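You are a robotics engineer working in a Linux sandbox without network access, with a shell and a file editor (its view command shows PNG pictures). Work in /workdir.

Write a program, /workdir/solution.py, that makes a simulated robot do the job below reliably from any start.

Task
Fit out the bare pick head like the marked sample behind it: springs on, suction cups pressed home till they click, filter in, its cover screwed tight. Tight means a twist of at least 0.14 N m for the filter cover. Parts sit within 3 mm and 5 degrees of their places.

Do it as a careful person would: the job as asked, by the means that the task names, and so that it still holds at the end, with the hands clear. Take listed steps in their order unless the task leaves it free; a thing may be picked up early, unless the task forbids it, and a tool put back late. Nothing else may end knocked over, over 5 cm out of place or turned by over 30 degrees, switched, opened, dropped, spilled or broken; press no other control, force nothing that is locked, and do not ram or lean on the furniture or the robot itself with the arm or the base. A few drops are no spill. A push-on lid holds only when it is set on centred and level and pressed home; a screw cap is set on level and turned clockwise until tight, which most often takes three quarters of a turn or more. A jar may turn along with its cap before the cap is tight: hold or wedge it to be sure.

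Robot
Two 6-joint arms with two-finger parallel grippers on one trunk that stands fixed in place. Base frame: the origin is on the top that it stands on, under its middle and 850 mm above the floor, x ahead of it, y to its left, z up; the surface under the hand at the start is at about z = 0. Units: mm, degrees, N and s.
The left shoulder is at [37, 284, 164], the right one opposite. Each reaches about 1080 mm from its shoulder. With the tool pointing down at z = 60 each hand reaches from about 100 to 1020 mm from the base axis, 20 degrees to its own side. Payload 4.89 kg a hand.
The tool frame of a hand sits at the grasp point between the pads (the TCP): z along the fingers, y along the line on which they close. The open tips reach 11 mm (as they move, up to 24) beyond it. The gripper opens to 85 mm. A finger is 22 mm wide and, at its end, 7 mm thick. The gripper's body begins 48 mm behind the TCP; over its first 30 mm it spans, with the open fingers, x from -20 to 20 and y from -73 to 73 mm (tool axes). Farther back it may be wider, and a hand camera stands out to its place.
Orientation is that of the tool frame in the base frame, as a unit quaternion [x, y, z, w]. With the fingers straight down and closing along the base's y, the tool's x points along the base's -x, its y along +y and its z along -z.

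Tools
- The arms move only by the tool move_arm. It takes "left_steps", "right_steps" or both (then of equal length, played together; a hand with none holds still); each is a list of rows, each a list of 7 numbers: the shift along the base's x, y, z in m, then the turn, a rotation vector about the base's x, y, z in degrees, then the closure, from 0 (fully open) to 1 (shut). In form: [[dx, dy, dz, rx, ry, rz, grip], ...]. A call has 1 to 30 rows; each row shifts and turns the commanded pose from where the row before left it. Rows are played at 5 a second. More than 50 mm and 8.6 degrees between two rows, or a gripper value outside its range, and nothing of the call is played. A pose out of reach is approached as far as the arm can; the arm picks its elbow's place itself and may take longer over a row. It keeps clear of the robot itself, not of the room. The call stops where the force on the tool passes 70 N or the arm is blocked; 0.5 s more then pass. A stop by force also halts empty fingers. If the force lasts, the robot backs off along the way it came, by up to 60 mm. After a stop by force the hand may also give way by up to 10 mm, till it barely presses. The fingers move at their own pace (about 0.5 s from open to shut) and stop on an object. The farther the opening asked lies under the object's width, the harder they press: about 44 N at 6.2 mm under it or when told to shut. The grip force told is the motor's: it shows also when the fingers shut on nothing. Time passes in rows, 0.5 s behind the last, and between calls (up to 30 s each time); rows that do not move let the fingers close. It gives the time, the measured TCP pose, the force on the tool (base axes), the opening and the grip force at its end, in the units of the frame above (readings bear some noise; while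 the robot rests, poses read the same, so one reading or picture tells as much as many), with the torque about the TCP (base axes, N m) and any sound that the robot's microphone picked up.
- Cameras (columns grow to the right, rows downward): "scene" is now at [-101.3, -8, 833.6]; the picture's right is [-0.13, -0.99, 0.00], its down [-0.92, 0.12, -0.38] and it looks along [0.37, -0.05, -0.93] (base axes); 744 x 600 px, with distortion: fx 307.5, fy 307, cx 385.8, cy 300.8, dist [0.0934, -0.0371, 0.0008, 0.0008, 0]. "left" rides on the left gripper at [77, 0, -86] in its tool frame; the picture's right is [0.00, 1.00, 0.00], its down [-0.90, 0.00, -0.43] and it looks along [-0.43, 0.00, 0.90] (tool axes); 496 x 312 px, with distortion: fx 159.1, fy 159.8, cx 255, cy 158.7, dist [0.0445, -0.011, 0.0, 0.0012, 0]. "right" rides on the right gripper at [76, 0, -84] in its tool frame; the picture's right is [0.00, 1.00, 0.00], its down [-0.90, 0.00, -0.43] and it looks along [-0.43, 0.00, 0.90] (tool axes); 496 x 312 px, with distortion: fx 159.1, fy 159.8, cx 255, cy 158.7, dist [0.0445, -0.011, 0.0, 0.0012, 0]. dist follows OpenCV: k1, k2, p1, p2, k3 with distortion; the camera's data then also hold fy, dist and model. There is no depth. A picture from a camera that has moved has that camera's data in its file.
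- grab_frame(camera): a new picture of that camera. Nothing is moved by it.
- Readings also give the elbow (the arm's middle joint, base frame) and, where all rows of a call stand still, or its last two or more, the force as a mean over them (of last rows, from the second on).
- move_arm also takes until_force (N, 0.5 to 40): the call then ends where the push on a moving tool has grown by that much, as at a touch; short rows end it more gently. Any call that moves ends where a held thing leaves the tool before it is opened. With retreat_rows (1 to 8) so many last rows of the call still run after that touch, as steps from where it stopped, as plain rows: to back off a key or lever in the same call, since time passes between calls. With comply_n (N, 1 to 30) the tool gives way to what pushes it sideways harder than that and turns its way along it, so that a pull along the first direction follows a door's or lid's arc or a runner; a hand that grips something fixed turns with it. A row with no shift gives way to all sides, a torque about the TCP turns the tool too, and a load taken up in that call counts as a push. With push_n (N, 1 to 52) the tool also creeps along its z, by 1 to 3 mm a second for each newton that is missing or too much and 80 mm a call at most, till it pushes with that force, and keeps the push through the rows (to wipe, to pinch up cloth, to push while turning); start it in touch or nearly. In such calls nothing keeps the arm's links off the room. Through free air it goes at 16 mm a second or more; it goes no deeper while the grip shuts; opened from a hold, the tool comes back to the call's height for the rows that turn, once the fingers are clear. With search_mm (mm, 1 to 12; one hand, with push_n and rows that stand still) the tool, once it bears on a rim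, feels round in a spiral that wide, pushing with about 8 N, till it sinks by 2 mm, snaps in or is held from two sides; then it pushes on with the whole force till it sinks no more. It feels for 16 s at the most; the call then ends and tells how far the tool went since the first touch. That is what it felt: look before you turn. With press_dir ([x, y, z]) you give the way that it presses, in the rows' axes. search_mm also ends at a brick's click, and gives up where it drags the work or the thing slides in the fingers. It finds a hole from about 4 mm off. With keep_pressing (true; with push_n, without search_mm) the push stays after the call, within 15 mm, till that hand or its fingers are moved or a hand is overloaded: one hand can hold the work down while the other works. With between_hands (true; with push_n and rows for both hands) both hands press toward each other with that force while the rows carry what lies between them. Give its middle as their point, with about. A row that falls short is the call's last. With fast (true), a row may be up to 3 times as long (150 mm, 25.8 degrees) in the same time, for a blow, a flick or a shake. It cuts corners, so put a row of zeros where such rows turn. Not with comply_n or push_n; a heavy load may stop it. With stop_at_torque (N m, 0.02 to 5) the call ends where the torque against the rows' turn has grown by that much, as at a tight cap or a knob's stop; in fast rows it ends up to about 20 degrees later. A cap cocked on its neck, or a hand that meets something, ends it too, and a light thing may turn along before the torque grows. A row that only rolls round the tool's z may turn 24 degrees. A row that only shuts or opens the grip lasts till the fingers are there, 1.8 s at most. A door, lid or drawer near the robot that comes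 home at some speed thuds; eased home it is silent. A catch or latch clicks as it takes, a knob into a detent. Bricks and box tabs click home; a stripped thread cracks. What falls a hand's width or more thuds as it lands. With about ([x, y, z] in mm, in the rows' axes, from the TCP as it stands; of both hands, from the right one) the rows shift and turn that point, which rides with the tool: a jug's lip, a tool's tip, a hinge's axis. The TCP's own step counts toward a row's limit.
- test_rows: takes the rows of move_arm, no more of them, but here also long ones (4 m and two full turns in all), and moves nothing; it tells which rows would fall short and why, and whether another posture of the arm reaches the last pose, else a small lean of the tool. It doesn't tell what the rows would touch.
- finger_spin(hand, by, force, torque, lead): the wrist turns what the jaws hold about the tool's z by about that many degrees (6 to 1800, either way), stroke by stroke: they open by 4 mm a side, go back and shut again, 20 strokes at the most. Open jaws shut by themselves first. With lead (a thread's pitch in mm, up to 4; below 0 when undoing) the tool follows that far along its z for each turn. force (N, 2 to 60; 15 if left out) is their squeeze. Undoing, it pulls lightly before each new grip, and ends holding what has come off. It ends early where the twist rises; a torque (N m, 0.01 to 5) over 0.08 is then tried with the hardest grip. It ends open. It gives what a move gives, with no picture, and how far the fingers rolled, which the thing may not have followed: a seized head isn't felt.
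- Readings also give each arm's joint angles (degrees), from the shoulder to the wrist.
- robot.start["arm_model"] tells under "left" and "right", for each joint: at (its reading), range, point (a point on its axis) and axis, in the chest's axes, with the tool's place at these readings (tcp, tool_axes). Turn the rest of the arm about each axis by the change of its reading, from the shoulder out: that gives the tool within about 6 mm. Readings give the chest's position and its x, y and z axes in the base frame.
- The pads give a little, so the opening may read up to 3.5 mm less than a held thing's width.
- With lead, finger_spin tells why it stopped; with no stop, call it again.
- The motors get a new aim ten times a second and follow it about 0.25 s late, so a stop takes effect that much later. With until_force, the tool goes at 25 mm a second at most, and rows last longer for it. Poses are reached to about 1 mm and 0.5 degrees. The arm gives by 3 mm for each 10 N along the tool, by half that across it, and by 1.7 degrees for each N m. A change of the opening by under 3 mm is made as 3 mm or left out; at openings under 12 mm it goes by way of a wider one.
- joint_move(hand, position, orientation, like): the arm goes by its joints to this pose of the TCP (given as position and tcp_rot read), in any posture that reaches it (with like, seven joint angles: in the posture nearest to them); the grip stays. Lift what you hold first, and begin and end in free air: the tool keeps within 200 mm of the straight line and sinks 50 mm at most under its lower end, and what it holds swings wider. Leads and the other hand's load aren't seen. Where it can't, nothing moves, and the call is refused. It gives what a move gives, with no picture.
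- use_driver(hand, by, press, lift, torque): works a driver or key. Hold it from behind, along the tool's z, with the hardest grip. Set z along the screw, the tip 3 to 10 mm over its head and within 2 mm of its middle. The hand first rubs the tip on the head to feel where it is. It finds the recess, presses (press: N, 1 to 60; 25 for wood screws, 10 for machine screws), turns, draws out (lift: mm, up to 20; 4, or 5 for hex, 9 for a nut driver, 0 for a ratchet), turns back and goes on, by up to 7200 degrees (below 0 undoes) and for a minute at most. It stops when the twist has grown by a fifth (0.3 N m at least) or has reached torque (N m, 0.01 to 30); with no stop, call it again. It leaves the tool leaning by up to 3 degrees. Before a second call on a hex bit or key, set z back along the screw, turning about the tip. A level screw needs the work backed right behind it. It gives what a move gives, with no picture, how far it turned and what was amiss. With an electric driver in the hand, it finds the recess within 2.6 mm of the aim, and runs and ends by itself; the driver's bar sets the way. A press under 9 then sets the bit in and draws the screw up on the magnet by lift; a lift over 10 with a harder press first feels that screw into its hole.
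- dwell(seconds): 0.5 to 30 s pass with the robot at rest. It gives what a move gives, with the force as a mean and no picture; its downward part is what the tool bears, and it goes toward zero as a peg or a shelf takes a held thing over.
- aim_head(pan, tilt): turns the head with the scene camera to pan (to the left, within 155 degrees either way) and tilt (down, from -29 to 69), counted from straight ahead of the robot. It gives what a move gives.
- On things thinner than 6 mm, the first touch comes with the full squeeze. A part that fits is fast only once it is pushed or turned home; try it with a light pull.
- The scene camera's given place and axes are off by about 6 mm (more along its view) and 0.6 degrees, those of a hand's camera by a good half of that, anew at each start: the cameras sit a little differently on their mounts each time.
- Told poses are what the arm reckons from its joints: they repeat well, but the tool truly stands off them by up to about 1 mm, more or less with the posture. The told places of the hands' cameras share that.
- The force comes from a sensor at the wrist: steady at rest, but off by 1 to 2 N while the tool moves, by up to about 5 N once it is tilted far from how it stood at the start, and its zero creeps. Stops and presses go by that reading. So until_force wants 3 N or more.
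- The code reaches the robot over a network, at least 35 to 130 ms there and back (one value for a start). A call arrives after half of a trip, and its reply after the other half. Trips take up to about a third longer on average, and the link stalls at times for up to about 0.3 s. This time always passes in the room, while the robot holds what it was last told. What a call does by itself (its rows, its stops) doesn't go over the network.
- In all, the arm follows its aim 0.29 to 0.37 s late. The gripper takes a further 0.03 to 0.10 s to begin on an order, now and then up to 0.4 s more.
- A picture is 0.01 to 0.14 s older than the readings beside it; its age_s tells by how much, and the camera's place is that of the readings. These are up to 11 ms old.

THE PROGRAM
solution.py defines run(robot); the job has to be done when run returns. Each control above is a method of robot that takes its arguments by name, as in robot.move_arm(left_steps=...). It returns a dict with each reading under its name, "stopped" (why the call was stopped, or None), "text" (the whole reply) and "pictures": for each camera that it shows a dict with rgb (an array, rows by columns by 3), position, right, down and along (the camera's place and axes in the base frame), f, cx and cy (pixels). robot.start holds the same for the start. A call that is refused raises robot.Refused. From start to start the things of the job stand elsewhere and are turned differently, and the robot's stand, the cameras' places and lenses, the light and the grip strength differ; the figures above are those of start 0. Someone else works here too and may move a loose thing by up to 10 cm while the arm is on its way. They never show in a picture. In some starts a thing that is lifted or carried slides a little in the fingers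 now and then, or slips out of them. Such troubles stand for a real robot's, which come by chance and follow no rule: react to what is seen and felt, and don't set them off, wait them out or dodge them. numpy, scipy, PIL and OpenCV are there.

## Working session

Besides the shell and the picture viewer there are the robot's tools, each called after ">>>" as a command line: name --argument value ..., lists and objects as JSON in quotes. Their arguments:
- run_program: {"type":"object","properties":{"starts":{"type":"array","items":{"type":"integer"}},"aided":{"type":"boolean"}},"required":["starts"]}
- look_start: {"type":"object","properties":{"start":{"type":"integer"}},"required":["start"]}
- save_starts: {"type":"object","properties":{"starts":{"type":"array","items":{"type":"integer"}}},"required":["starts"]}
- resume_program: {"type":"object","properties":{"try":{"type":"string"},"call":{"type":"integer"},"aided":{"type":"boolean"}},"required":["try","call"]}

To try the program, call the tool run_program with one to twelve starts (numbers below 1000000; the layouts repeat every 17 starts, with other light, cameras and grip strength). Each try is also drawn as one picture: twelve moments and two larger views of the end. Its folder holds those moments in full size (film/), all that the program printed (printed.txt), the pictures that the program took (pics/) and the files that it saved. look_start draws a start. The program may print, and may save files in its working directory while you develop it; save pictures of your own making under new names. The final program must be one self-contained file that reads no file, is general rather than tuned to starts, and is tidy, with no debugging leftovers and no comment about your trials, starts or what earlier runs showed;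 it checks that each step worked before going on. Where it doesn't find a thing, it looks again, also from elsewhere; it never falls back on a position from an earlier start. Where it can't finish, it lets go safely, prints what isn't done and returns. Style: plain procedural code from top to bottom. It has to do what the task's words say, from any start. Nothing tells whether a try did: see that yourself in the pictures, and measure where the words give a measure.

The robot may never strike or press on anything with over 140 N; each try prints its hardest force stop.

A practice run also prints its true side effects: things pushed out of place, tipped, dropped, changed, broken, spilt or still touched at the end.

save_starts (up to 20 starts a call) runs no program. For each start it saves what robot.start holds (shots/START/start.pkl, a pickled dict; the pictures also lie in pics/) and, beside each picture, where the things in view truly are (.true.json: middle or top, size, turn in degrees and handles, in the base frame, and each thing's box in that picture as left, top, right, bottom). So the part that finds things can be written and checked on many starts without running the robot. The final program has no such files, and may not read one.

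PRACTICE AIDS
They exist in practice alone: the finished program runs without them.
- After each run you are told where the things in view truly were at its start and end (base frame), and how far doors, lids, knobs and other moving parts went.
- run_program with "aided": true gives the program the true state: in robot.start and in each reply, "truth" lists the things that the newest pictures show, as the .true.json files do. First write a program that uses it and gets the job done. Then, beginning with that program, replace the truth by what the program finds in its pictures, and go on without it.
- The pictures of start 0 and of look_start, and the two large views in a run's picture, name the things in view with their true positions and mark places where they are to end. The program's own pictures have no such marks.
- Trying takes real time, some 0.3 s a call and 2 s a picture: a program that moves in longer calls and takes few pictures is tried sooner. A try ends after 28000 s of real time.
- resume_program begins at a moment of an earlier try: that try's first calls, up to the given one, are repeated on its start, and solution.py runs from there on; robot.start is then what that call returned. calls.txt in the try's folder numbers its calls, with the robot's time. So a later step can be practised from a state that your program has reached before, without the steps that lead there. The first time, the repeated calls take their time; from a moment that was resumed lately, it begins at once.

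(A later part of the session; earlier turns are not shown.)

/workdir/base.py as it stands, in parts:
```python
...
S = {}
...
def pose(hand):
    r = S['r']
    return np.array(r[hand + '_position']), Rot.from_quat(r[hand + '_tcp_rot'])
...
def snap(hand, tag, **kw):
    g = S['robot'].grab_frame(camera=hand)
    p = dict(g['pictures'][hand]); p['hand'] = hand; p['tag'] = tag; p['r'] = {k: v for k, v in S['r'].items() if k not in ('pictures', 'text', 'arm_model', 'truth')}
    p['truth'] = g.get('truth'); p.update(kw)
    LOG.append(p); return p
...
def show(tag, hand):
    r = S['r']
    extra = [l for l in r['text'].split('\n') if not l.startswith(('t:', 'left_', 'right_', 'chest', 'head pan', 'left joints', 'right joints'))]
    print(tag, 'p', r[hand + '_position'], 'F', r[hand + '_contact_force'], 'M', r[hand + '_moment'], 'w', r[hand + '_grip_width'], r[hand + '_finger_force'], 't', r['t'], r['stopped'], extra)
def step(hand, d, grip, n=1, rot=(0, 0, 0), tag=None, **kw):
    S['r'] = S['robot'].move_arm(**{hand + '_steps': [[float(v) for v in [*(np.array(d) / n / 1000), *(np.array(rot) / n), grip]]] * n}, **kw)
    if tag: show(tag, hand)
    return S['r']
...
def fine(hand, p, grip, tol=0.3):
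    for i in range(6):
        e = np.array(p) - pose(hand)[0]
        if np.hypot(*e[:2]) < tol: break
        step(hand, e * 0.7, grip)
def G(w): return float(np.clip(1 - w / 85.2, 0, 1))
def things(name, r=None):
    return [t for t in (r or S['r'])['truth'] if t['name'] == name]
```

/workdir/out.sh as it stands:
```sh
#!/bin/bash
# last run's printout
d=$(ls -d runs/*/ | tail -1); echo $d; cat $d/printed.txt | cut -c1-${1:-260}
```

>>> run_program --starts '[4]' --aided true

```text
start 4: the program ran to its end; ended at 304 s after 266 calls; force stops 0; side effects: ph bowl is still touched; picture: runs/007_start4/film.png
truly, at the start (base frame, mm): spindle spring middle [239.0, 260.0, 23.0], turned -114.0 degrees; spindle spring middle [217.0, 204.0, 23.0], turned -105.0 degrees; spindle spring middle [203.0, 177.0, 23.0], turned -114.0 degrees; filter cartridge middle [314.0, 189.0, 13.0], turned -94.0 degrees; suction cup middle [186.0, -106.0, 10.0], turned -123.0 degrees; suction cup middle [236.0, -235.0, 10.0], turned -96.0 degrees; suction cup middle [199.0, -247.0, 10.0], turned 103.0 degrees; filter cover middle [271.0, -189.0, 19.0], turned 171.0 degrees; main switch middle [528.0, -295.0, 66.0], turned to 90.0 degrees (shut 0.0, open 90.0); start button middle [462.0, -295.0, 62.0], slid to -0.0 (shut 0.0, open 4.0); copper contact middle [500.0, 354.0, 5.0], turned 81.0 degrees; copper contact middle [500.0, 388.0, 5.0], turned -95.0 degrees; copper contact middle [500.0, 421.0, 5.0], turned 81.0 degrees; speed dial middle [528.0, -375.0, 66.0], turned to 0.0 degrees (shut -60.0, open 60.0); copper contact middle [470.0, 354.0, 5.0], turned 97.0 degrees; copper contact middle [470.0, 389.0, 5.0], turned -81.0 degrees
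truly, at the end (base frame, mm): spindle spring middle [275.0, -26.0, 43.0], turned -175.0 degrees; spindle spring middle [275.0, 26.0, 43.0], turned -165.0 degrees; spindle spring middle [276.0, 78.0, 43.0], turned -176.0 degrees; filter cartridge middle [274.0, -78.0, 48.0], turned -95.0 degrees; suction cup middle [275.0, 78.0, 68.0], turned -125.0 degrees; suction cup middle [275.0, 26.0, 68.0], turned -104.0 degrees; suction cup middle [199.0, -247.0, 10.0], turned 103.0 degrees; filter cover middle [275.0, -78.0, 52.0], turned 171.0 degrees; bare pick head middle [275.0, 0.0, 37.0], turned -90.0 degrees; yellow rework tray middle [450.0, -140.0, 14.0], turned -90.0 degrees; tarnished contact middle [465.0, -91.0, 5.0], turned -95.0 degrees; tarnished contact middle [465.0, -125.0, 5.0], turned 80.0 degrees; copper contact middle [440.0, 356.0, 5.0], turned 81.0 degrees; copper contact middle [440.0, 390.0, 5.0], turned -92.0 degrees; copper contact middle [470.0, 354.0, 5.0], turned 97.0 degrees; copper contact middle [470.0, 389.0, 5.0], turned -81.0 degrees
truly, parts that move: main switch turns from 0 (shut) to 90 (open) degrees: 90 at the start, 90 to 90 on the way, 90 at the end; start button slides from 0 (shut) to 4 (open) mm: -0 at the start, -0 to -0 on the way, -0 at the end; speed dial turns from -60 (shut) to 60 (open) degrees: 0 at the start, 0 to 0 on the way, 0 at the end; stop button slides from 0 (shut) to 4 (open) mm: -0 at the start, -0 to -0 on the way, -0 at the end
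asked; the commanded pose now lies on the row's line, as far along as the tool got ["stopped in row 20 (right hand): the force on the tool changed by as much as was asked; the commanded pose now lies on the row's line, as far along as the tool got"]
press p [275.0, -25.4, 81.7] F [-0.8, 0.5, 3.2] M [-0.1, -0.03, 0.01] w 10.4 0.2 t 265.0 None []
press p [275.1, -25.3, 81.6] F [-2.0, -0.5, 8.7] M [-0.13, -0.04, 0.01] w 10.4 0.1 t 265.9 None []
press p [275.2, -25.2, 81.6] F [-2.3, -1.1, 11.2] M [-0.15, 0.0, 0.0] w 10.4 0.4 t 266.9 None []
press p [275.5, -25.1, 81.5] F [-3.2, -2.1, 17.0] M [-0.21, 0.02, 0.0] w 10.4 0.2 t 267.8 None []
press p [275.2, -25.4, 81.4] F [-2.3, 0.2, 18.9] M [-0.15, -0.01, -0.01] w 10.8 0.6 t 268.8 None []
press p [275.4, -25.2, 81.4] F [-3.3, -0.8, 24.0] M [-0.2, 0.04, -0.01] w 10.4 0.7 t 269.7 None []
press p [275.3, -25.0, 81.4] F [-3.0, -2.9, 26.7] M [-0.25, 0.01, -0.01] w 10.8 1.2 t 270.7 None []
press p [275.4, -25.2, 81.3] F [-3.3, -2.1, 29.1] M [-0.18, 0.07, 0.0] w 10.8 1.0 t 271.6 None []
press p [275.7, -25.0, 81.5] F [-4.6, -2.8, 34.6] M [-0.16, 0.01, 0.01] w 8.5 8.9 t 273.2 None []
open p [275.5, -25.3, 81.7] F [-0.4, 0.8, 0.1] M [-0.1, -0.04, 0.0] w 34.8 0.1 t 276.2 None []
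[{'name': 'suction cup', 'centre': [275.0, 78.0, 68.0], 'size': [18.0, 18.0, 21.0], 'yaw': -125.0, 'tilt': 0, 'foot_top_z': [58.0, 79.0]}, {'name': 'suction cup', 'centre': [275.0, 26.0, 68.0], 'size': [18.0, 18.0, 21.0], 'yaw': -104.0, 'tilt': 0, 'foot_top_z': [58.0, 79.0]}, {'name': 'suction cup', 'centre': [199.0, -247.0, 10.0], 'size': [18.0, 18.0, 21.0], 'yaw': 103.0, 'tilt': 0, 'foot_top_z': [0.0, 21.0]}]
down p [270.9, -189.1, 39.9] F [-0.2, 0.5, 0.3] M [-0.06, -0.01, 0.02] w 54.9 0.1 t 286.6 None []
shut p [270.9, -189.0, 40.0] F [0.1, 0.6, 0.6] M [-0.05, 0.04, -0.01] w 32.4 35.1 t 288.5 None []
up p [270.3, -189.3, 140.0] F [-0.5, 0.5, -0.4] M [-0.05, -0.05, -0.03] w 32.4 35.0 t 290.4 None []
insert p [274.4, -77.2, 72.9] F [0.1, 0.3, 0.8] M [0.02, 0.0, 0.02] w 32.4 35.6 t 304.0 stopped in row 24 (right hand): the force on the tool changed by as much as was asked; the commanded pose now lies on the row's line, as far along as the tool got ["stopped in row 24 (right hand): the force on the tool changed by as much as was asked; the commanded pose now lies on the row's line, as far along as the tool got"]
[{'name': 'filter cover', 'centre': [275.0, -78.0, 52.0], 'size': [33.0, 33.0, 38.0], 'yaw': 171.0, 'tilt': 0, 'foot_top_z': [33.0, 71.0]}]
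```

```bash
cd /workdir; ./out.sh 230 | grep -v '^\[{' | head -75
```

```text
runs/007_start4/
touch 85 p [350.5, 280.3, 10.6] F [0.1, -0.6, -0.1] M [0.11, -0.01, -0.01] w 85.2 0.3 t 8.9 stopped in row 23 (left hand): the force on the tool changed by as much as was asked; the commanded pose now lies on the row's line, as fa
touch 55 p [349.8, 280.0, 19.9] F [-0.6, -0.1, 0.0] M [0.02, -0.08, -0.01] w 55.2 0.2 t 14.9 stopped in row 14 (left hand): the force on the tool changed by as much as was asked; the commanded pose now lies on the row's line, as f
touch 35 p [349.9, 279.5, 23.2] F [0.2, -0.9, -0.1] M [0.12, 0.0, -0.01] w 35.2 0.0 t 20.3 stopped in row 11 (left hand): the force on the tool changed by as much as was asked; the commanded pose now lies on the row's line, as far
touch 18 p [349.8, 280.3, 24.2] F [0.2, -0.5, 0.1] M [0.08, 0.0, 0.0] w 17.9 0.0 t 25.3 stopped in row 11 (left hand): the force on the tool changed by as much as was asked; the commanded pose now lies on the row's line, as far al
touch 13 p [350.5, 279.8, 24.2] F [-0.1, -0.3, 0.6] M [0.03, 0.0, 0.01] w 13.3 0.0 t 30.3 stopped in row 10 (left hand): the force on the tool changed by as much as was asked; the commanded pose now lies on the row's line, as far 
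touch 0 p [350.6, 279.5, 23.8] F [0.0, -0.2, -0.2] M [0.03, -0.02, 0.0] w 0.0 27.0 t 35.3 stopped in row 10 (left hand): the force on the tool changed by as much as was asked; the commanded pose now lies on the row's line, as far 
down p [202.9, 177.2, 47.7] F [-0.6, -0.4, -0.6] M [0.05, -0.07, -0.01] w 30.0 0.2 t 48.2 None []
shut p [202.9, 177.2, 47.6] F [-0.7, -0.7, -0.5] M [0.1, -0.09, 0.0] w 13.7 17.7 t 49.7 None []
up p [202.4, 177.4, 139.7] F [-0.7, 0.1, -1.0] M [-0.01, -0.09, -0.02] w 13.7 17.1 t 51.5 None []
insert p [275.7, 78.0, 67.7] F [-0.3, -0.8, 0.1] M [0.09, -0.06, 0.0] w 13.7 16.9 t 66.4 stopped in row 25 (left hand): the force on the tool changed by as much as was asked; the commanded pose now lies on the row's line, as far a
open p [275.7, 78.0, 67.7] F [0.0, -1.0, -0.3] M [0.12, 0.01, 0.0] w 30.0 0.1 t 68.0 None []
down p [217.4, 203.5, 47.6] F [-0.2, -0.1, 0.1] M [0.03, -0.02, 0.01] w 29.6 0.1 t 77.2 None []
shut p [217.4, 203.5, 47.6] F [-0.1, -0.3, 0.3] M [0.04, -0.02, 0.0] w 14.0 20.7 t 78.4 None []
up p [217.1, 203.8, 139.4] F [0.1, -0.2, -0.8] M [0.02, 0.02, -0.02] w 14.0 20.3 t 80.3 None []
insert p [275.6, 25.9, 67.5] F [-0.1, -0.2, 0.7] M [0.02, -0.03, 0.01] w 14.0 20.7 t 91.4 stopped in row 25 (left hand): the force on the tool changed by as much as was asked; the commanded pose now lies on the row's line, as far 
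open p [275.6, 25.9, 67.5] F [-0.5, -0.4, -0.1] M [0.05, -0.06, 0.01] w 30.0 0.0 t 92.6 None []
down p [238.8, 260.4, 47.4] F [-0.2, -0.3, -0.8] M [0.05, -0.02, -0.01] w 30.0 0.0 t 102.6 None []
shut p [238.8, 260.4, 47.4] F [-0.1, -0.6, -0.6] M [0.11, -0.02, 0.0] w 13.7 21.3 t 104.1 None []
up p [238.4, 260.5, 139.7] F [-0.3, -0.5, -0.8] M [0.08, -0.06, -0.01] w 13.7 20.7 t 105.9 None []
insert p [275.6, -26.2, 67.1] F [-0.1, 0.0, 0.1] M [-0.02, -0.04, -0.01] w 13.7 21.5 t 120.8 stopped in row 25 (left hand): the force on the tool changed by as much as was asked; the commanded pose now lies on the row's line, as f
open p [275.6, -26.2, 67.0] F [-0.3, 0.0, -0.7] M [-0.01, -0.04, 0.0] w 29.6 0.1 t 122.1 None []
down p [313.5, 189.4, 34.1] F [-0.3, 0.4, -0.5] M [-0.07, -0.03, 0.0] w 34.8 0.0 t 134.5 None []
shut p [313.5, 189.4, 34.1] F [0.0, 0.3, -0.4] M [-0.05, 0.01, 0.0] w 17.9 16.9 t 135.8 None []
up p [313.5, 189.6, 140.1] F [-1.0, -0.3, -1.0] M [0.04, -0.14, -0.02] w 17.9 16.9 t 137.6 None []
insert p [275.2, -78.2, 69.1] F [0.1, -0.2, 0.7] M [0.01, 0.0, 0.0] w 17.9 17.3 t 151.6 stopped in row 21 (left hand): the force on the tool changed by as much as was asked; the commanded pose now lies on the row's line, as far al
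open p [275.2, -78.2, 69.0] F [-0.1, -0.3, -0.1] M [0.03, -0.02, 0.0] w 35.2 0.1 t 152.9 None []
down p [186.1, -106.0, 28.9] F [-0.4, 0.6, 0.1] M [-0.05, -0.02, 0.02] w 35.2 0.1 t 164.9 None []
shut p [186.1, -106.0, 28.8] F [-0.5, 0.8, 0.3] M [-0.09, -0.03, 0.01] w 13.3 10.2 t 167.0 None []
up p [186.0, -106.0, 139.9] F [-0.5, 0.8, -0.1] M [-0.09, -0.05, 0.0] w 13.3 10.5 t 168.8 None []
insert p [275.2, 78.2, 87.6] F [-0.6, 0.4, 0.5] M [-0.04, -0.07, 0.04] w 17.2 22.5 t 181.7 stopped in row 17 (right hand): the force on the tool changed by as much as was asked; the commanded pose now lies on the row's line, as fa
press p [275.2, 78.3, 87.5] F [-0.5, 0.3, 2.6] M [-0.08, -0.02, 0.03] w 17.2 23.2 t 182.7 None []
press p [275.3, 78.4, 87.4] F [-1.7, -0.9, 7.6] M [-0.09, -0.04, 0.03] w 17.2 23.0 t 183.6 None []
press p [275.3, 78.5, 87.3] F [-2.3, -1.7, 9.9] M [-0.11, -0.03, 0.04] w 17.2 23.0 t 184.6 None []
press p [274.7, 78.4, 86.4] F [-2.4, -2.8, 13.0] M [-0.11, 0.02, 0.01] w 17.2 23.3 t 185.5 None ['heard: snap']
press p [274.8, 78.5, 86.4] F [-3.0, -3.0, 15.1] M [-0.14, 0.0, 0.02] w 17.2 23.4 t 186.5 None []
press p [274.8, 78.5, 86.3] F [-3.5, -4.5, 20.1] M [-0.12, 0.05, 0.02] w 17.2 23.0 t 187.4 None []
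press p [275.1, 78.7, 85.5] F [-3.9, -4.9, 21.5] M [-0.11, -0.02, 0.03] w 17.2 23.8 t 188.4 None []
press p [275.4, 78.7, 84.2] F [-3.4, -4.9, 21.6] M [-0.1, -0.03, 0.03] w 17.2 23.0 t 189.3 None []
press p [275.9, 78.8, 82.6] F [-3.2, -4.6, 21.2] M [-0.09, -0.03, 0.03] w 17.2 22.7 t 190.3 None []
press p [275.8, 78.7, 81.1] F [-0.4, -3.7, 21.6] M [-0.06, 0.0, 0.03] w 17.2 22.3 t 191.2 None []
press p [275.6, 78.7, 80.1] F [-0.6, -3.8, 21.2] M [-0.08, -0.02, 0.03] w 17.2 23.1 t 192.2 None []
press p [275.8, 78.8, 78.5] F [-0.6, -4.3, 21.1] M [-0.03, 0.0, 0.03] w 17.2 22.3 t 193.1 None []
press p [275.6, 78.8, 76.7] F [-1.0, -4.5, 21.1] M [-0.04, -0.04, 0.03] w 17.2 22.4 t 194.1 None []
press p [275.9, 78.7, 75.2] F [-0.8, -4.8, 20.9] M [-0.01, -0.02, 0.01] w 17.2 21.3 t 195.0 None []
open p [275.9, 78.6, 75.0] F [-0.3, 0.4, 0.4] M [-0.03, -0.01, 0.0] w 34.8 0.0 t 197.6 None []
down p [236.1, -235.6, 28.7] F [-0.4, -0.2, 0.2] M [0.05, -0.05, 0.01] w 34.8 0.0 t 210.5 None []
shut p [236.0, -235.7, 28.6] F [-0.3, 0.3, 0.3] M [-0.03, -0.04, 0.02] w 13.3 10.8 t 211.7 None []
up p [236.1, -235.5, 140.3] F [0.0, 0.5, -0.8] M [-0.03, 0.02, -0.04] w 13.3 10.5 t 213.5 None []
insert p [275.2, 26.4, 86.6] F [0.0, 0.5, 0.9] M [-0.05, -0.01, 0.0] w 17.2 23.2 t 224.7 stopped in row 17 (right hand): the force on the tool changed by as much as was asked; the commanded pose now lies on the row's line, as far 
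press p [275.2, 26.5, 86.3] F [-0.2, -0.1, 4.9] M [-0.05, 0.05, -0.01] w 17.2 23.5 t 225.7 None []
press p [275.4, 26.6, 86.1] F [-0.8, -0.4, 7.7] M [-0.12, 0.02, -0.01] w 17.2 23.2 t 226.8 None []
press p [275.3, 26.5, 85.4] F [-0.9, -0.7, 7.6] M [-0.18, 0.02, 0.03] w 17.2 23.1 t 227.8 None ['heard: snap']
press p [275.4, 26.7, 85.2] F [-1.6, -1.1, 12.7] M [-0.18, 0.11, 0.03] w 17.2 23.2 t 228.7 None []
press p [275.4, 26.7, 85.2] F [0.3, -2.1, 15.6] M [-0.11, 0.03, 0.03] w 17.2 23.3 t 229.7 None []
press p [275.4, 26.7, 85.2] F [-0.1, -2.1, 17.8] M [-0.2, 0.01, 0.02] w 17.2 23.0 t 230.6 None []
press p [275.4, 26.8, 84.4] F [-0.6, -3.4, 20.8] M [-0.12, 0.01, 0.03] w 17.2 23.0 t 231.6 None []
press p [275.4, 26.5, 83.6] F [-1.0, -3.5, 21.6] M [-0.19, 0.01, 0.06] w 16.8 22.8 t 232.5 None []
press p [275.5, 26.7, 81.5] F [-1.4, -4.0, 21.4] M [-0.16, -0.03, 0.04] w 16.8 23.0 t 233.5 None []
press p [275.5, 26.7, 80.0] F [-1.6, -4.4, 21.9] M [-0.17, -0.03, 0.05] w 16.8 23.0 t 234.4 None []
press p [275.7, 26.7, 78.6] F [-1.4, -4.4, 21.5] M [-0.16, 0.02, 0.03] w 16.8 22.7 t 235.3 None []
press p [275.8, 26.9, 76.9] F [-1.4, -4.4, 21.6] M [-0.13, 0.0, 0.02] w 16.8 22.4 t 236.3 None []
press p [275.8, 26.9, 75.5] F [-1.2, -4.6, 21.2] M [-0.09, 0.01, 0.02] w 16.8 22.2 t 237.2 None []
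press p [276.3, 26.8, 73.8] F [-1.6, -4.7, 21.1] M [-0.06, -0.05, 0.01] w 16.4 22.3 t 238.2 None []
open p [276.3, 26.7, 73.6] F [-0.4, 0.8, 0.4] M [-0.09, -0.04, -0.02] w 35.6 0.1 t 240.8 None []
down p [199.3, -246.9, 90.9] F [0.0, 0.5, 0.2] M [-0.05, 0.05, 0.02] w 35.2 0.1 t 246.8 None ["right hand out of reach, approached as far as the arm can: row 1 (row 1: the arm would meet the robot's body; short by 8.0 mm and 0.0 d
shut p [199.4, -246.8, 90.9] F [0.1, 0.4, -0.5] M [-0.03, 0.05, 0.0] w 10.4 0.0 t 248.1 None []
up p [199.0, -247.2, 201.6] F [-0.6, 0.7, -0.6] M [-0.11, -0.07, -0.01] w 10.4 0.0 t 249.9 None []
insert p [275.0, -25.4, 81.8] F [-0.6, 0.9, 1.1] M [-0.09, -0.06, 0.01] w 10.4 0.1 t 264.0 stopped in row 20 (right hand): the force on the tool changed by as much as was asked; the commanded pose now lies on the row's line, as fa
press p [275.0, -25.4, 81.7] F [-0.8, 0.5, 3.2] M [-0.1, -0.03, 0.01] w 10.4 0.2 t 265.0 None []
press p [275.1, -25.3, 81.6] F [-2.0, -0.5, 8.7] M [-0.13, -0.04, 0.01] w 10.4 0.1 t 265.9 None []
press p [275.2, -25.2, 81.6] F [-2.3, -1.1, 11.2] M [-0.15, 0.0, 0.0] w 10.4 0.4 t 266.9 None []
press p [275.5, -25.1, 81.5] F [-3.2, -2.1, 17.0] M [-0.21, 0.02, 0.0] w 10.4 0.2 t 267.8 None []
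press p [275.2, -25.4, 81.4] F [-2.3, 0.2, 18.9] M [-0.15, -0.01, -0.01] w 10.8 0.6 t 268.8 None []
press p [275.4, -25.2, 81.4] F [-3.3, -0.8, 24.0] M [-0.2, 0.04, -0.01] w 10.4 0.7 t 269.7 None []
```

```bash
cd /workdir; sed -i "s/    print(tag, 'p'/    extra = [e[:200] for e in extra if not e.startswith('stopped in row')]\n    print(tag, 'p'/; s/r\['t'\], r\['stopped'\], extra/r['t'], (r['stopped'] or '')[:60], extra/" base.py; cat base.py > solution.py; cat >> solution.py <<'EOF'
def run(robot):
    S['robot'] = robot; S['r'] = robot.start
    h = 'right'
    g = G(24)
    step(h, [0, 0, 0], g, 3, tag='push', push_n=6)
    tot = 0
    for k in range(6):
        for i in range(6):
            r = step(h, [0, 0, 0], g, 3, rot=(0, 0, -24), push_n=6, stop_at_torque=0.25)
            tot += 24
            c = things('filter cover', snap(h, 'x'))[0]
            print(tot, r[h + '_position'], r[h + '_contact_force'], r[h + '_moment'], r[h + '_joint angles'][-1], c['centre'], c['yaw'], c['tilt'], (r['stopped'] or '')[:80], [l for l in r['text'].split('\n') if 'heard' in l])
            if r['stopped']: break
        if r['stopped']: break
        step(h, [0, 0, 0], G(42)); step(h, [0, 0, 0], G(42), 7, rot=(0, 0, 144)); step(h, [0, 0, 0], g, tag='regrip')
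    for i in range(8):
        r = step(h, [0, 0, 0], 1, 1, rot=(0, 0, -2))
        c = things('filter cover', snap(h, 'x'))[0]
        print('more', r[h + '_position'], r[h + '_contact_force'], r[h + '_moment'], r[h + '_joint angles'][-1], c['centre'], c['yaw'], c['tilt'], r[h + '_finger_force'], [l for l in r['text'].split('\n') if 'heard' in l])
EOF
tail -3 runs/007_start4/calls.txt; grep -n '' runs/007_start4/calls.txt | awk '$2>170 && $2<183'
```

```text
264 298.6 s grab_frame
265 304.0 s move_arm
266 304.1 s grab_frame
136:136 170.9 s move_arm
137:137 171.8 s move_arm
138:138 172.9 s move_arm
139:139 173.9 s move_arm
140:140 174.8 s move_arm
141:141 175.8 s move_arm
142:142 176.7 s move_arm
143:143 177.7 s move_arm
144:144 177.7 s grab_frame
145:145 181.7 s move_arm
146:146 181.7 s grab_frame
147:147 182.7 s move_arm
```

>>> resume_program --try "runs/007_start4" --call 266 --aided true

```text
start 4: the program ran to its end; ended at 397 s after 107 calls; force stops 0; side effects: ph bowl is still touched; picture: runs/008_start4/film.png
truly, at the start (base frame, mm): spindle spring middle [239.0, 260.0, 23.0], turned -114.0 degrees; spindle spring middle [217.0, 204.0, 23.0], turned -105.0 degrees; spindle spring middle [203.0, 177.0, 23.0], turned -114.0 degrees; filter cartridge middle [314.0, 189.0, 13.0], turned -94.0 degrees; suction cup middle [186.0, -106.0, 10.0], turned -123.0 degrees; suction cup middle [236.0, -235.0, 10.0], turned -96.0 degrees; suction cup middle [199.0, -247.0, 10.0], turned 103.0 degrees; filter cover middle [271.0, -189.0, 19.0], turned 171.0 degrees; main switch middle [528.0, -295.0, 66.0], turned to 90.0 degrees (shut 0.0, open 90.0); start button middle [462.0, -295.0, 62.0], slid to -0.0 (shut 0.0, open 4.0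); copper contact middle [500.0, 354.0, 5.0], turned 81.0 degrees; copper contact middle [500.0, 388.0, 5.0], turned -95.0 degrees; copper contact middle [500.0, 421.0, 5.0], turned 81.0 degrees; speed dial middle [528.0, -375.0, 66.0], turned to 0.0 degrees (shut -60.0, open 60.0); copper contact middle [470.0, 354.0, 5.0], turned 97.0 degrees; copper contact middle [470.0, 389.0, 5.0], turned -81.0 degrees
truly, at the end (base frame, mm): spindle spring middle [275.0, -26.0, 43.0], turned -175.0 degrees; spindle spring middle [275.0, 26.0, 43.0], turned -165.0 degrees; spindle spring middle [276.0, 78.0, 43.0], turned -176.0 degrees; filter cartridge middle [274.0, -78.0, 48.0], turned -95.0 degrees; suction cup middle [275.0, 78.0, 68.0], turned -125.0 degrees; suction cup middle [275.0, 26.0, 68.0], turned -104.0 degrees; suction cup middle [199.0, -247.0, 10.0], turned 103.0 degrees; filter cover middle [275.0, -78.0, 48.0], turned 21.0 degrees; bare pick head middle [275.0, 0.0, 37.0], turned -90.0 degrees; yellow rework tray middle [450.0, -140.0, 14.0], turned -90.0 degrees; tarnished contact middle [465.0, -91.0, 5.0], turned -95.0 degrees; tarnished contact middle [465.0, -125.0, 5.0], turned 80.0 degrees; copper contact middle [440.0, 356.0, 5.0], turned 81.0 degrees; copper contact middle [440.0, 390.0, 5.0], turned -92.0 degrees; copper contact middle [470.0, 354.0, 5.0], turned 97.0 degrees; copper contact middle [470.0, 389.0, 5.0], turned -81.0 degrees
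truly, parts that move: main switch turns from 0 (shut) to 90 (open) degrees: 90 at the start, 90 to 90 on the way, 90 at the end; start button slides from 0 (shut) to 4 (open) mm: -0 at the start, -0 to -0 on the way, -0 at the end; speed dial turns from -60 (shut) to 60 (open) degrees: 0 at the start, 0 to 0 on the way, 0 at the end; stop button slides from 0 (shut) to 4 (open) mm: -0 at the start, -0 to -0 on the way, -0 at the end
.06, 0.09, 0.01] 151.8 [275.0, -78.0, 50.0] -12.0 0  []
576 [275.5, -77.2, 63.7] [-0.9, 1.5, 6.5] [-0.04, 0.09, 0.02] 175.3 [275.0, -78.0, 50.0] -35.0 0  []
regrip p [274.5, -77.6, 62.6] F [-0.2, 0.1, 0.7] M [-0.01, -0.01, 0.01] w 32.4 34.5 t 361.2  []
600 [274.5, -77.4, 62.5] [-1.5, -0.6, 6.5] [-0.05, 0.02, 0.03] 55.9 [275.0, -78.0, 50.0] -59.0 0  []
624 [274.6, -77.3, 62.4] [-0.9, -0.2, 3.4] [-0.05, -0.03, 0.03] 80.1 [275.0, -78.0, 49.0] -83.0 0  []
648 [274.7, -77.3, 62.3] [-0.4, -0.1, 3.4] [-0.09, 0.04, 0.02] 104.2 [275.0, -78.0, 49.0] -108.0 0  []
672 [274.8, -77.2, 62.2] [-0.7, -0.5, 6.4] [-0.09, 0.03, 0.03] 128.1 [275.0, -78.0, 49.0] -132.0 0  []
696 [274.8, -77.3, 62.1] [1.9, -0.3, 5.7] [-0.06, -0.01, 0.03] 152.1 [275.0, -78.0, 49.0] -156.0 0  []
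720 [275.2, -77.5, 61.8] [-1.7, 3.0, 5.9] [-0.34, -0.19, 0.03] 175.5 [275.0, -78.0, 49.0] -180.0 0  []
regrip p [274.3, -77.6, 59.7] F [-0.1, 0.7, 0.8] M [-0.09, 0.01, -0.01] w 32.8 35.1 t 375.4  []
744 [274.4, -77.4, 59.6] [-1.4, -0.6, 5.9] [-0.08, 0.01, 0.01] 56.2 [275.0, -78.0, 49.0] 156.0 0  []
768 [274.5, -77.3, 59.5] [-1.4, -0.4, 6.5] [-0.08, 0.01, 0.04] 80.0 [275.0, -78.0, 49.0] 133.0 0  []
792 [274.7, -77.2, 59.4] [-1.0, -0.5, 5.8] [-0.12, 0.03, 0.01] 103.9 [275.0, -78.0, 49.0] 109.0 0  []
816 [274.8, -77.1, 59.3] [-1.4, -0.7, 6.4] [-0.12, -0.07, 0.01] 127.8 [275.0, -78.0, 49.0] 85.0 0  []
840 [274.9, -77.2, 59.2] [2.1, -0.5, 5.7] [-0.12, 0.08, 0.04] 152.0 [275.0, -78.0, 49.0] 60.0 0  []
864 [275.2, -77.2, 59.3] [-2.2, 2.1, 6.2] [-0.14, -0.06, 0.03] 175.4 [275.0, -78.0, 48.0] 37.0 0  []
regrip p [274.5, -77.2, 57.6] F [-0.2, 0.6, 1.1] M [-0.14, 0.0, 0.0] w 32.8 30.0 t 388.9  []
more [274.5, -77.2, 57.6] [-0.1, 0.7, 0.0] [-0.08, 0.02, 0.03] 34.2 [275.0, -78.0, 48.0] 35.0 0 29.3 []
more [274.5, -77.2, 57.6] [-0.2, 0.5, 0.8] [-0.05, 0.0, 0.04] 35.9 [275.0, -78.0, 48.0] 33.0 0 29.7 []
more [274.5, -77.2, 57.5] [-0.8, 0.3, 0.4] [-0.04, -0.07, 0.02] 37.9 [275.0, -78.0, 48.0] 31.0 0 29.2 []
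more [274.5, -77.1, 57.5] [-0.4, 0.6, 0.3] [-0.07, -0.01, 0.03] 39.9 [275.0, -78.0, 48.0] 29.0 0 29.8 []
more [274.5, -77.1, 57.5] [-0.2, 0.6, 0.7] [-0.07, 0.01, 0.02] 42.0 [275.0, -78.0, 48.0] 27.0 0 29.5 []
more [274.5, -77.1, 57.5] [-0.3, 0.6, 0.6] [-0.06, -0.01, 0.03] 43.9 [275.0, -78.0, 48.0] 25.0 0 29.3 []
more [274.5, -77.1, 57.5] [-0.6, 0.8, 0.9] [-0.11, -0.04, 0.03] 46.0 [275.0, -78.0, 48.0] 23.0 0 29.4 []
more [274.5, -77.1, 57.5] [-0.1, 0.4, 1.3] [-0.04, -0.01, 0.03] 47.9 [275.0, -78.0, 48.0] 21.0 0 29.2 []
```

```bash
cd /workdir; head -14 runs/008_start4/printed.txt | cut -c1-170; tail -1 runs/008_start4/calls.txt; cat base.py > solution.py; cat >> solution.py <<'EOF'
def run(robot):
    S['robot'] = robot; S['r'] = robot.start
    h = 'right'
    g = G(24)
    def rep(tag):
        r = S['r']; c = things('filter cover', snap(h, 'x'))[0]
        print(tag, r[h + '_position'], r[h + '_contact_force'], r[h + '_moment'], r[h + '_joint angles'][-1], c['centre'], c['yaw'], c['tilt'], r[h + '_finger_force'], (r['stopped'] or '')[:200], [l for l in r['text'].split('\n') if 'heard' in l])
    for k in range(3):
        S['r'] = r = robot.finger_spin(hand=h, by=360, force=20, torque=0.2, lead=1.5)
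        show('spin', h); rep('spin')
        if 'twist' in r['text'] or r['stopped']: break
    step(h, [0, 0, 0], 1); rep('grip')
    for i in range(14):
        r = step(h, [0, 0, 0], 1, 1, rot=(0, 0, -2)); rep('more')
EOF
```

```text
push p [274.4, -77.2, 72.8] F [-1.3, -0.7, 6.1] M [0.02, 0.02, 0.05] w 32.4 35.1 t 305.5  []
24 [274.5, -77.1, 72.7] [-0.9, -0.2, 4.0] [-0.12, -0.03, 0.04] 62.2 [275.0, -78.0, 52.0] 147.0 0  []
48 [274.6, -76.9, 72.6] [-1.0, -0.2, 6.3] [-0.16, -0.02, 0.05] 86.3 [275.0, -78.0, 52.0] 123.0 0  []
72 [274.8, -76.8, 72.5] [-0.7, -0.8, 6.3] [-0.06, -0.03, 0.04] 110.1 [275.0, -78.0, 52.0] 100.0 0  []
96 [274.9, -76.8, 72.4] [3.1, 0.7, 3.3] [-0.08, -0.03, 0.03] 134.1 [275.0, -78.0, 52.0] 76.0 0  []
120 [275.1, -77.1, 72.2] [2.2, 0.1, 5.4] [-0.07, -0.24, 0.04] 158.0 [275.0, -78.0, 51.0] 52.0 0  []
144 [275.4, -77.2, 72.1] [-1.8, 2.7, 5.6] [-0.06, -0.27, 0.01] 175.4 [275.0, -78.0, 51.0] 34.0 0  []
regrip p [274.2, -77.5, 70.1] F [-0.5, 0.7, 0.5] M [-0.09, -0.05, 0.0] w 32.8 35.2 t 319.8  []
168 [274.3, -77.3, 70.0] [-1.4, 0.0, 5.7] [-0.12, 0.02, 0.01] 56.1 [275.0, -78.0, 51.0] 10.0 0  []
192 [274.4, -77.0, 69.9] [-1.2, -0.7, 6.0] [-0.05, 0.06, 0.02] 80.0 [275.0, -78.0, 51.0] -14.0 0  []
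216 [274.7, -76.8, 69.8] [-1.1, -0.3, 5.8] [-0.11, 0.03, 0.02] 103.8 [275.0, -78.0, 51.0] -38.0 0  []
240 [275.0, -77.0, 69.9] [-1.3, -1.0, 6.1] [-0.05, -0.01, 0.02] 128.1 [275.0, -78.0, 51.0] -62.0 0  []
264 [275.2, -77.0, 69.8] [2.4, -0.6, 5.5] [-0.05, 0.07, 0.03] 151.9 [275.0, -78.0, 51.0] -86.0 0  []
288 [275.3, -77.2, 69.6] [-2.3, 1.7, 8.9] [-0.26, -0.18, 0.03] 175.4 [275.0, -78.0, 51.0] -109.0 0  []
373 397.4 s grab_frame
```

>>> resume_program --try "runs/008_start4" --call 373 --aided true

```text
start 4: the program ran to its end; ended at 440 s after 32 calls; force stops 0; side effects: ph bowl is still touched; picture: runs/009_start4/film.png
truly, at the start (base frame, mm): spindle spring middle [239.0, 260.0, 23.0], turned -114.0 degrees; spindle spring middle [217.0, 204.0, 23.0], turned -105.0 degrees; spindle spring middle [203.0, 177.0, 23.0], turned -114.0 degrees; filter cartridge middle [314.0, 189.0, 13.0], turned -94.0 degrees; suction cup middle [186.0, -106.0, 10.0], turned -123.0 degrees; suction cup middle [236.0, -235.0, 10.0], turned -96.0 degrees; suction cup middle [199.0, -247.0, 10.0], turned 103.0 degrees; filter cover middle [271.0, -189.0, 19.0], turned 171.0 degrees; main switch middle [528.0, -295.0, 66.0], turned to 90.0 degrees (shut 0.0, open 90.0); start button middle [462.0, -295.0, 62.0], slid to -0.0 (shut 0.0, open 4.0); copper contact middle [500.0, 354.0, 5.0], turned 81.0 degrees; copper contact middle [500.0, 388.0, 5.0], turned -95.0 degrees; copper contact middle [500.0, 421.0, 5.0], turned 81.0 degrees; speed dial middle [528.0, -375.0, 66.0], turned to 0.0 degrees (shut -60.0, open 60.0); copper contact middle [470.0, 354.0, 5.0], turned 97.0 degrees; copper contact middle [470.0, 389.0, 5.0], turned -81.0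 degrees
truly, at the end (base frame, mm): spindle spring middle [275.0, -26.0, 43.0], turned -175.0 degrees; spindle spring middle [275.0, 26.0, 43.0], turned -164.0 degrees; spindle spring middle [275.0, 78.0, 43.0], turned -176.0 degrees; filter cartridge middle [274.0, -78.0, 48.0], turned -95.0 degrees; suction cup middle [275.0, 78.0, 68.0], turned -126.0 degrees; suction cup middle [275.0, 26.0, 68.0], turned -104.0 degrees; suction cup middle [199.0, -247.0, 10.0], turned 103.0 degrees; filter cover middle [275.0, -78.0, 47.0], turned 171.0 degrees; bare pick head middle [275.0, 0.0, 37.0], turned -90.0 degrees; tarnished contact middle [430.0, -157.0, 5.0], turned -90.0 degrees; yellow rework tray middle [450.0, -140.0, 14.0], turned -90.0 degrees; tarnished contact middle [465.0, -91.0, 5.0], turned -95.0 degrees; tarnished contact middle [465.0, -125.0, 5.0], turned 80.0 degrees; tarnished contact middle [438.0, -189.0, 5.0], turned 86.0 degrees; copper contact middle [440.0, 356.0, 5.0], turned 81.0 degrees; copper contact middle [440.0, 390.0, 5.0], turned -92.0 degrees
truly, parts that move: main switch turns from 0 (shut) to 90 (open) degrees: 90 at the start, 90 to 90 on the way, 90 at the end; start button slides from 0 (shut) to 4 (open) mm: -0 at the start, -0 to -0 on the way, -0 at the end; speed dial turns from -60 (shut) to 60 (open) degrees: 0 at the start, 0 to 0 on the way, 0 at the end
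spin p [275.1, -77.6, 56.5] F [-0.1, 0.7, 0.9] M [-0.09, 0.0, 0.0] w 49.1 0.0 t 424.2 the twist at the wrist rose to the torque asked for ['fingers rolled: 203.0', 'strokes: 4', 'stopped: the twist at the wrist rose to the torque asked for']
spin [275.1, -77.6, 56.5] [-0.1, 0.7, 0.9] [-0.09, 0.0, 0.0] 20.5 [275.0, -78.0, 48.0] -180.0 0 0.0 the twist at the wrist rose to the torque asked for []
grip [274.9, -77.7, 56.7] [-0.8, -0.1, 0.6] [-0.06, 0.02, -0.03] 20.5 [275.0, -78.0, 48.0] -180.0 0 36.3  []
more [275.0, -77.6, 56.7] [-0.4, 0.7, 0.9] [-0.11, -0.02, 0.24] 22.2 [275.0, -78.0, 48.0] 179.0 0 35.2  []
more [274.9, -77.6, 56.7] [-0.5, 0.4, 0.5] [-0.07, -0.03, 0.24] 24.0 [275.0, -78.0, 48.0] 177.0 0 35.8  []
more [274.9, -77.6, 56.8] [-0.6, 1.5, 0.5] [-0.11, -0.06, 0.13] 26.4 [275.0, -78.0, 47.0] 175.0 0 35.7  []
more [274.9, -77.7, 56.7] [0.2, 1.5, 0.7] [-0.37, -0.09, 0.25] 28.0 [275.0, -78.0, 47.0] 173.0 0 35.3  []
more [274.9, -77.6, 56.7] [0.1, 0.3, 1.5] [-0.12, 0.04, 0.37] 30.1 [275.0, -78.0, 47.0] 171.0 0 35.6  []
more [275.2, -77.6, 56.8] [2.4, 0.3, 0.7] [-0.02, 0.06, 0.5] 31.7 [275.0, -78.0, 47.0] 171.0 0 35.3  []
more [275.4, -77.6, 56.8] [1.5, 0.1, 0.8] [-0.08, 0.0, 0.8] 33.2 [275.0, -78.0, 47.0] 171.0 0 36.0  []
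more [275.3, -77.7, 56.7] [0.1, -0.2, 0.8] [-0.04, -0.02, 0.97] 34.5 [275.0, -78.0, 47.0] 171.0 0 35.6  []
more [275.3, -77.7, 56.7] [0.6, 0.1, 0.5] [-0.11, 0.03, 0.85] 36.8 [275.0, -78.0, 47.0] 171.0 0 35.8  []
more [275.5, -77.7, 56.7] [0.6, -0.1, 0.8] [-0.06, -0.06, 0.67] 39.2 [275.0, -78.0, 47.0] 171.0 0 35.8  []
more [275.0, -77.7, 56.7] [0.5, 0.2, 1.3] [-0.04, -0.05, 0.57] 41.3 [275.0, -78.0, 47.0] 171.0 0 36.3  []
more [274.8, -77.7, 56.7] [-0.3, 0.3, 0.7] [-0.1, 0.01, 0.57] 43.5 [275.0, -78.0, 47.0] 171.0 0 35.2  []
more [274.9, -77.7, 56.7] [-0.2, -0.1, 0.8] [-0.02, -0.02, 0.55] 45.2 [275.0, -78.0, 47.0] 171.0 0 35.9  []
more [274.8, -77.7, 56.7] [-0.5, 0.3, 0.9] [-0.09, -0.05, 0.53] 47.4 [275.0, -78.0, 47.0] 171.0 0 36.1  []
```

```bash
cd /workdir; ./out.sh 600 | head -9
```

```text
runs/009_start4/
spin p [275.1, -77.6, 56.5] F [-0.1, 0.7, 0.9] M [-0.09, 0.0, 0.0] w 49.1 0.0 t 424.2 the twist at the wrist rose to the torque asked for ['fingers rolled: 203.0', 'strokes: 4', 'stopped: the twist at the wrist rose to the torque asked for']
spin [275.1, -77.6, 56.5] [-0.1, 0.7, 0.9] [-0.09, 0.0, 0.0] 20.5 [275.0, -78.0, 48.0] -180.0 0 0.0 the twist at the wrist rose to the torque asked for []
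grip [274.9, -77.7, 56.7] [-0.8, -0.1, 0.6] [-0.06, 0.02, -0.03] 20.5 [275.0, -78.0, 48.0] -180.0 0 36.3  []
more [275.0, -77.6, 56.7] [-0.4, 0.7, 0.9] [-0.11, -0.02, 0.24] 22.2 [275.0, -78.0, 48.0] 179.0 0 35.2  []
more [274.9, -77.6, 56.7] [-0.5, 0.4, 0.5] [-0.07, -0.03, 0.24] 24.0 [275.0, -78.0, 48.0] 177.0 0 35.8  []
more [274.9, -77.6, 56.8] [-0.6, 1.5, 0.5] [-0.11, -0.06, 0.13] 26.4 [275.0, -78.0, 47.0] 175.0 0 35.7  []
more [274.9, -77.7, 56.7] [0.2, 1.5, 0.7] [-0.37, -0.09, 0.25] 28.0 [275.0, -78.0, 47.0] 173.0 0 35.3  []
more [274.9, -77.6, 56.7] [0.1, 0.3, 1.5] [-0.12, 0.04, 0.37] 30.1 [275.0, -78.0, 47.0] 171.0 0 35.6  []
```

```bash
cd /workdir; cat base.py > solution.py; cat >> solution.py <<'EOF'
def run(robot):
    S['robot'] = robot; S['r'] = robot.start
    h = 'right'; S['r'] = robot.dwell(seconds=.5)
    g = G(10)
    def rep(tag):
        show(tag, h); c = max(things('suction cup', snap(h, 'x')), key=lambda t: t['centre'][2]); print('    ', c['centre'], c['tilt'])
    rep('start')
    for off in [3, 2.5, 2, 1.5, 1]:
        fine(h, [275.0, 78.5 - off, 101], g, .2)
        step(h, [0, 0, -16], g, 16, until_force=6); rep(f'off {off}')
        if pose(h)[0][2] < 90: break
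        step(h, [0, 0, 101 - pose(h)[0][2]], g, 2)
    step(h, [0, 0, 0], g, 10, push_n=16); rep('push')
    step(h, [0, 0, 0], g, 10, push_n=16); rep('push')
    step(h, [0, 0, 6], g, 6); rep('pull')
    step(h, [0, 0, 1], g, 1); rep('pull')
    step(h, [0, 0, 1], g, 1); rep('pull')
    step(h, [0, 0, 1], g, 1); rep('pull')
EOF
```

```text
(no output)
```

>>> resume_program --try "runs/007_start4" --call 144 --aided true

```text
start 4: the program ran to its end; ended at 225 s after 46 calls; force stops 0; side effects: ph cup0 is still touched; picture: runs/010_start4/film.png
truly, at the start (base frame, mm): spindle spring middle [239.0, 260.0, 23.0], turned -114.0 degrees; spindle spring middle [217.0, 204.0, 23.0], turned -105.0 degrees; spindle spring middle [203.0, 177.0, 23.0], turned -114.0 degrees; filter cartridge middle [314.0, 189.0, 13.0], turned -94.0 degrees; suction cup middle [186.0, -106.0, 10.0], turned -123.0 degrees; suction cup middle [236.0, -235.0, 10.0], turned -96.0 degrees; suction cup middle [199.0, -247.0, 10.0], turned 103.0 degrees; filter cover middle [271.0, -189.0, 19.0], turned 171.0 degrees; main switch middle [528.0, -295.0, 66.0], turned to 90.0 degrees (shut 0.0, open 90.0); start button middle [462.0, -295.0, 62.0], slid to -0.0 (shut 0.0, open 4.0); copper contact middle [500.0, 354.0, 5.0], turned 81.0 degrees; copper contact middle [500.0, 388.0, 5.0], turned -95.0 degrees; copper contact middle [500.0, 421.0, 5.0], turned 81.0 degrees; speed dial middle [528.0, -375.0, 66.0], turned to 0.0 degrees (shut -60.0, open 60.0); copper contact middle [470.0, 354.0, 5.0], turned 97.0 degrees; copper contact middle [470.0, 389.0, 5.0], turned -81.0 degrees
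truly, at the end (base frame, mm): spindle spring middle [275.0, -27.0, 43.0], turned -175.0 degrees; spindle spring middle [275.0, 25.0, 44.0], turned -164.0 degrees; spindle spring middle [276.0, 77.0, 44.0], turned -176.0 degrees; filter cartridge middle [276.0, -79.0, 48.0], turned -94.0 degrees; suction cup middle [275.0, 77.0, 70.0], turned -124.0 degrees; suction cup middle [236.0, -235.0, 10.0], turned -96.0 degrees; suction cup middle [199.0, -247.0, 10.0], turned 103.0 degrees; filter cover middle [271.0, -189.0, 19.0], turned 171.0 degrees; bare pick head middle [275.0, -1.0, 38.0], turned -90.0 degrees; peg board middle [221.0, 219.0, 9.0], turned -113.0 degrees; copper contact middle [440.0, 356.0, 5.0], turned 81.0 degrees; copper contact middle [440.0, 390.0, 5.0], turned -92.0 degrees; copper contact middle [470.0, 354.0, 5.0], turned 97.0 degrees; copper contact middle [470.0, 389.0, 5.0], turned -81.0 degrees; copper contact middle [440.0, 421.0, 5.0], turned 86.0 degrees; blue parts tray middle [470.0, 405.0, 14.0], turned -90.0 degrees
truly, parts that move: main switch turns from 0 (shut) to 90 (open) degrees: 90 at the start, 90 to 90 on the way, 90 at the end; start button slides from 0 (shut) to 4 (open) mm: -0 at the start, -0 to -0 on the way, -0 at the end; speed dial turns from -60 (shut) to 60 (open) degrees: 0 at the start, 0 to 0 on the way, 0 at the end; stop button slides from 0 (shut) to 4 (open) mm: -0 at the start, -0 to -0 on the way, -0 at the end
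start p [275.6, 78.2, 100.9] F [-0.4, 0.6, 0.4] M [-0.06, -0.02, 0.0] w 17.2 23.1 t 178.8  []
     [276.0, 78.0, 83.0] 0
off 3 p [274.6, 75.8, 96.4] F [-0.9, 0.2, 0.5] M [-0.01, -0.11, 0.01] w 17.2 23.4 t 187.1 stopped in row 9 (right hand): the force on the tool changed []
     [275.0, 76.0, 78.0] 0
off 2.5 p [274.9, 76.2, 96.4] F [-0.4, 0.5, 0.8] M [-0.04, -0.04, 0.0] w 17.2 23.2 t 193.6 stopped in row 9 (right hand): the force on the tool changed []
     [275.0, 76.0, 78.0] 0
off 2 p [275.2, 76.6, 96.3] F [-0.4, 0.3, 0.4] M [0.03, -0.04, -0.02] w 17.2 23.7 t 202.9 stopped in row 9 (right hand): the force on the tool changed []
     [275.0, 76.0, 78.0] 0
off 1.5 p [275.3, 77.3, 87.5] F [-0.2, 1.1, 1.3] M [-0.06, -0.03, 0.01] w 17.2 23.3 t 213.9 stopped in row 16 (right hand): the force on the tool change []
     [275.0, 77.0, 70.0] 0
push p [275.2, 77.7, 86.2] F [-3.6, -0.5, 17.8] M [-0.06, 0.02, 0.02] w 17.2 22.8 t 216.8  ['heard: snap']
     [275.0, 77.0, 68.0] 0
push p [275.2, 77.7, 86.2] F [-2.3, -0.2, 15.3] M [-0.01, 0.11, 0.02] w 17.2 22.7 t 219.6  []
     [275.0, 77.0, 68.0] 0
pull p [275.2, 77.6, 86.2] F [-1.1, 3.5, 2.8] M [-0.03, -0.02, 0.03] w 17.2 23.0 t 221.6  []
     [275.0, 77.0, 68.0] 0
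pull p [275.2, 77.6, 86.2] F [-0.3, 4.3, 0.3] M [-0.03, -0.02, 0.03] w 17.2 23.4 t 222.7  []
     [275.0, 77.0, 68.0] 0
pull p [275.1, 77.5, 86.4] F [-0.7, 4.1, -1.6] M [0.05, -0.05, 0.04] w 17.2 23.5 t 223.7  []
     [275.0, 77.0, 69.0] 0
pull p [275.1, 77.3, 87.4] F [-0.1, 4.1, -2.6] M [0.08, -0.05, 0.04] w 17.2 23.4 t 224.7  []
     [275.0, 77.0, 70.0] 0
```

```bash
cd /workdir; python3 - <<'EOF'
import cv2, numpy as np
a=[cv2.imread(f'shots/{s}/pics/000_scene.png') for s in (12,13)]
b=[cv2.resize(cv2.imread(f'shots/12/pics/000_{c}.png'),(744,468)) for c in ('left','right')]
cv2.imwrite('view/a.png',np.vstack([np.hstack(a),np.hstack(b)]))
EOF
```

```text
(no output)
```

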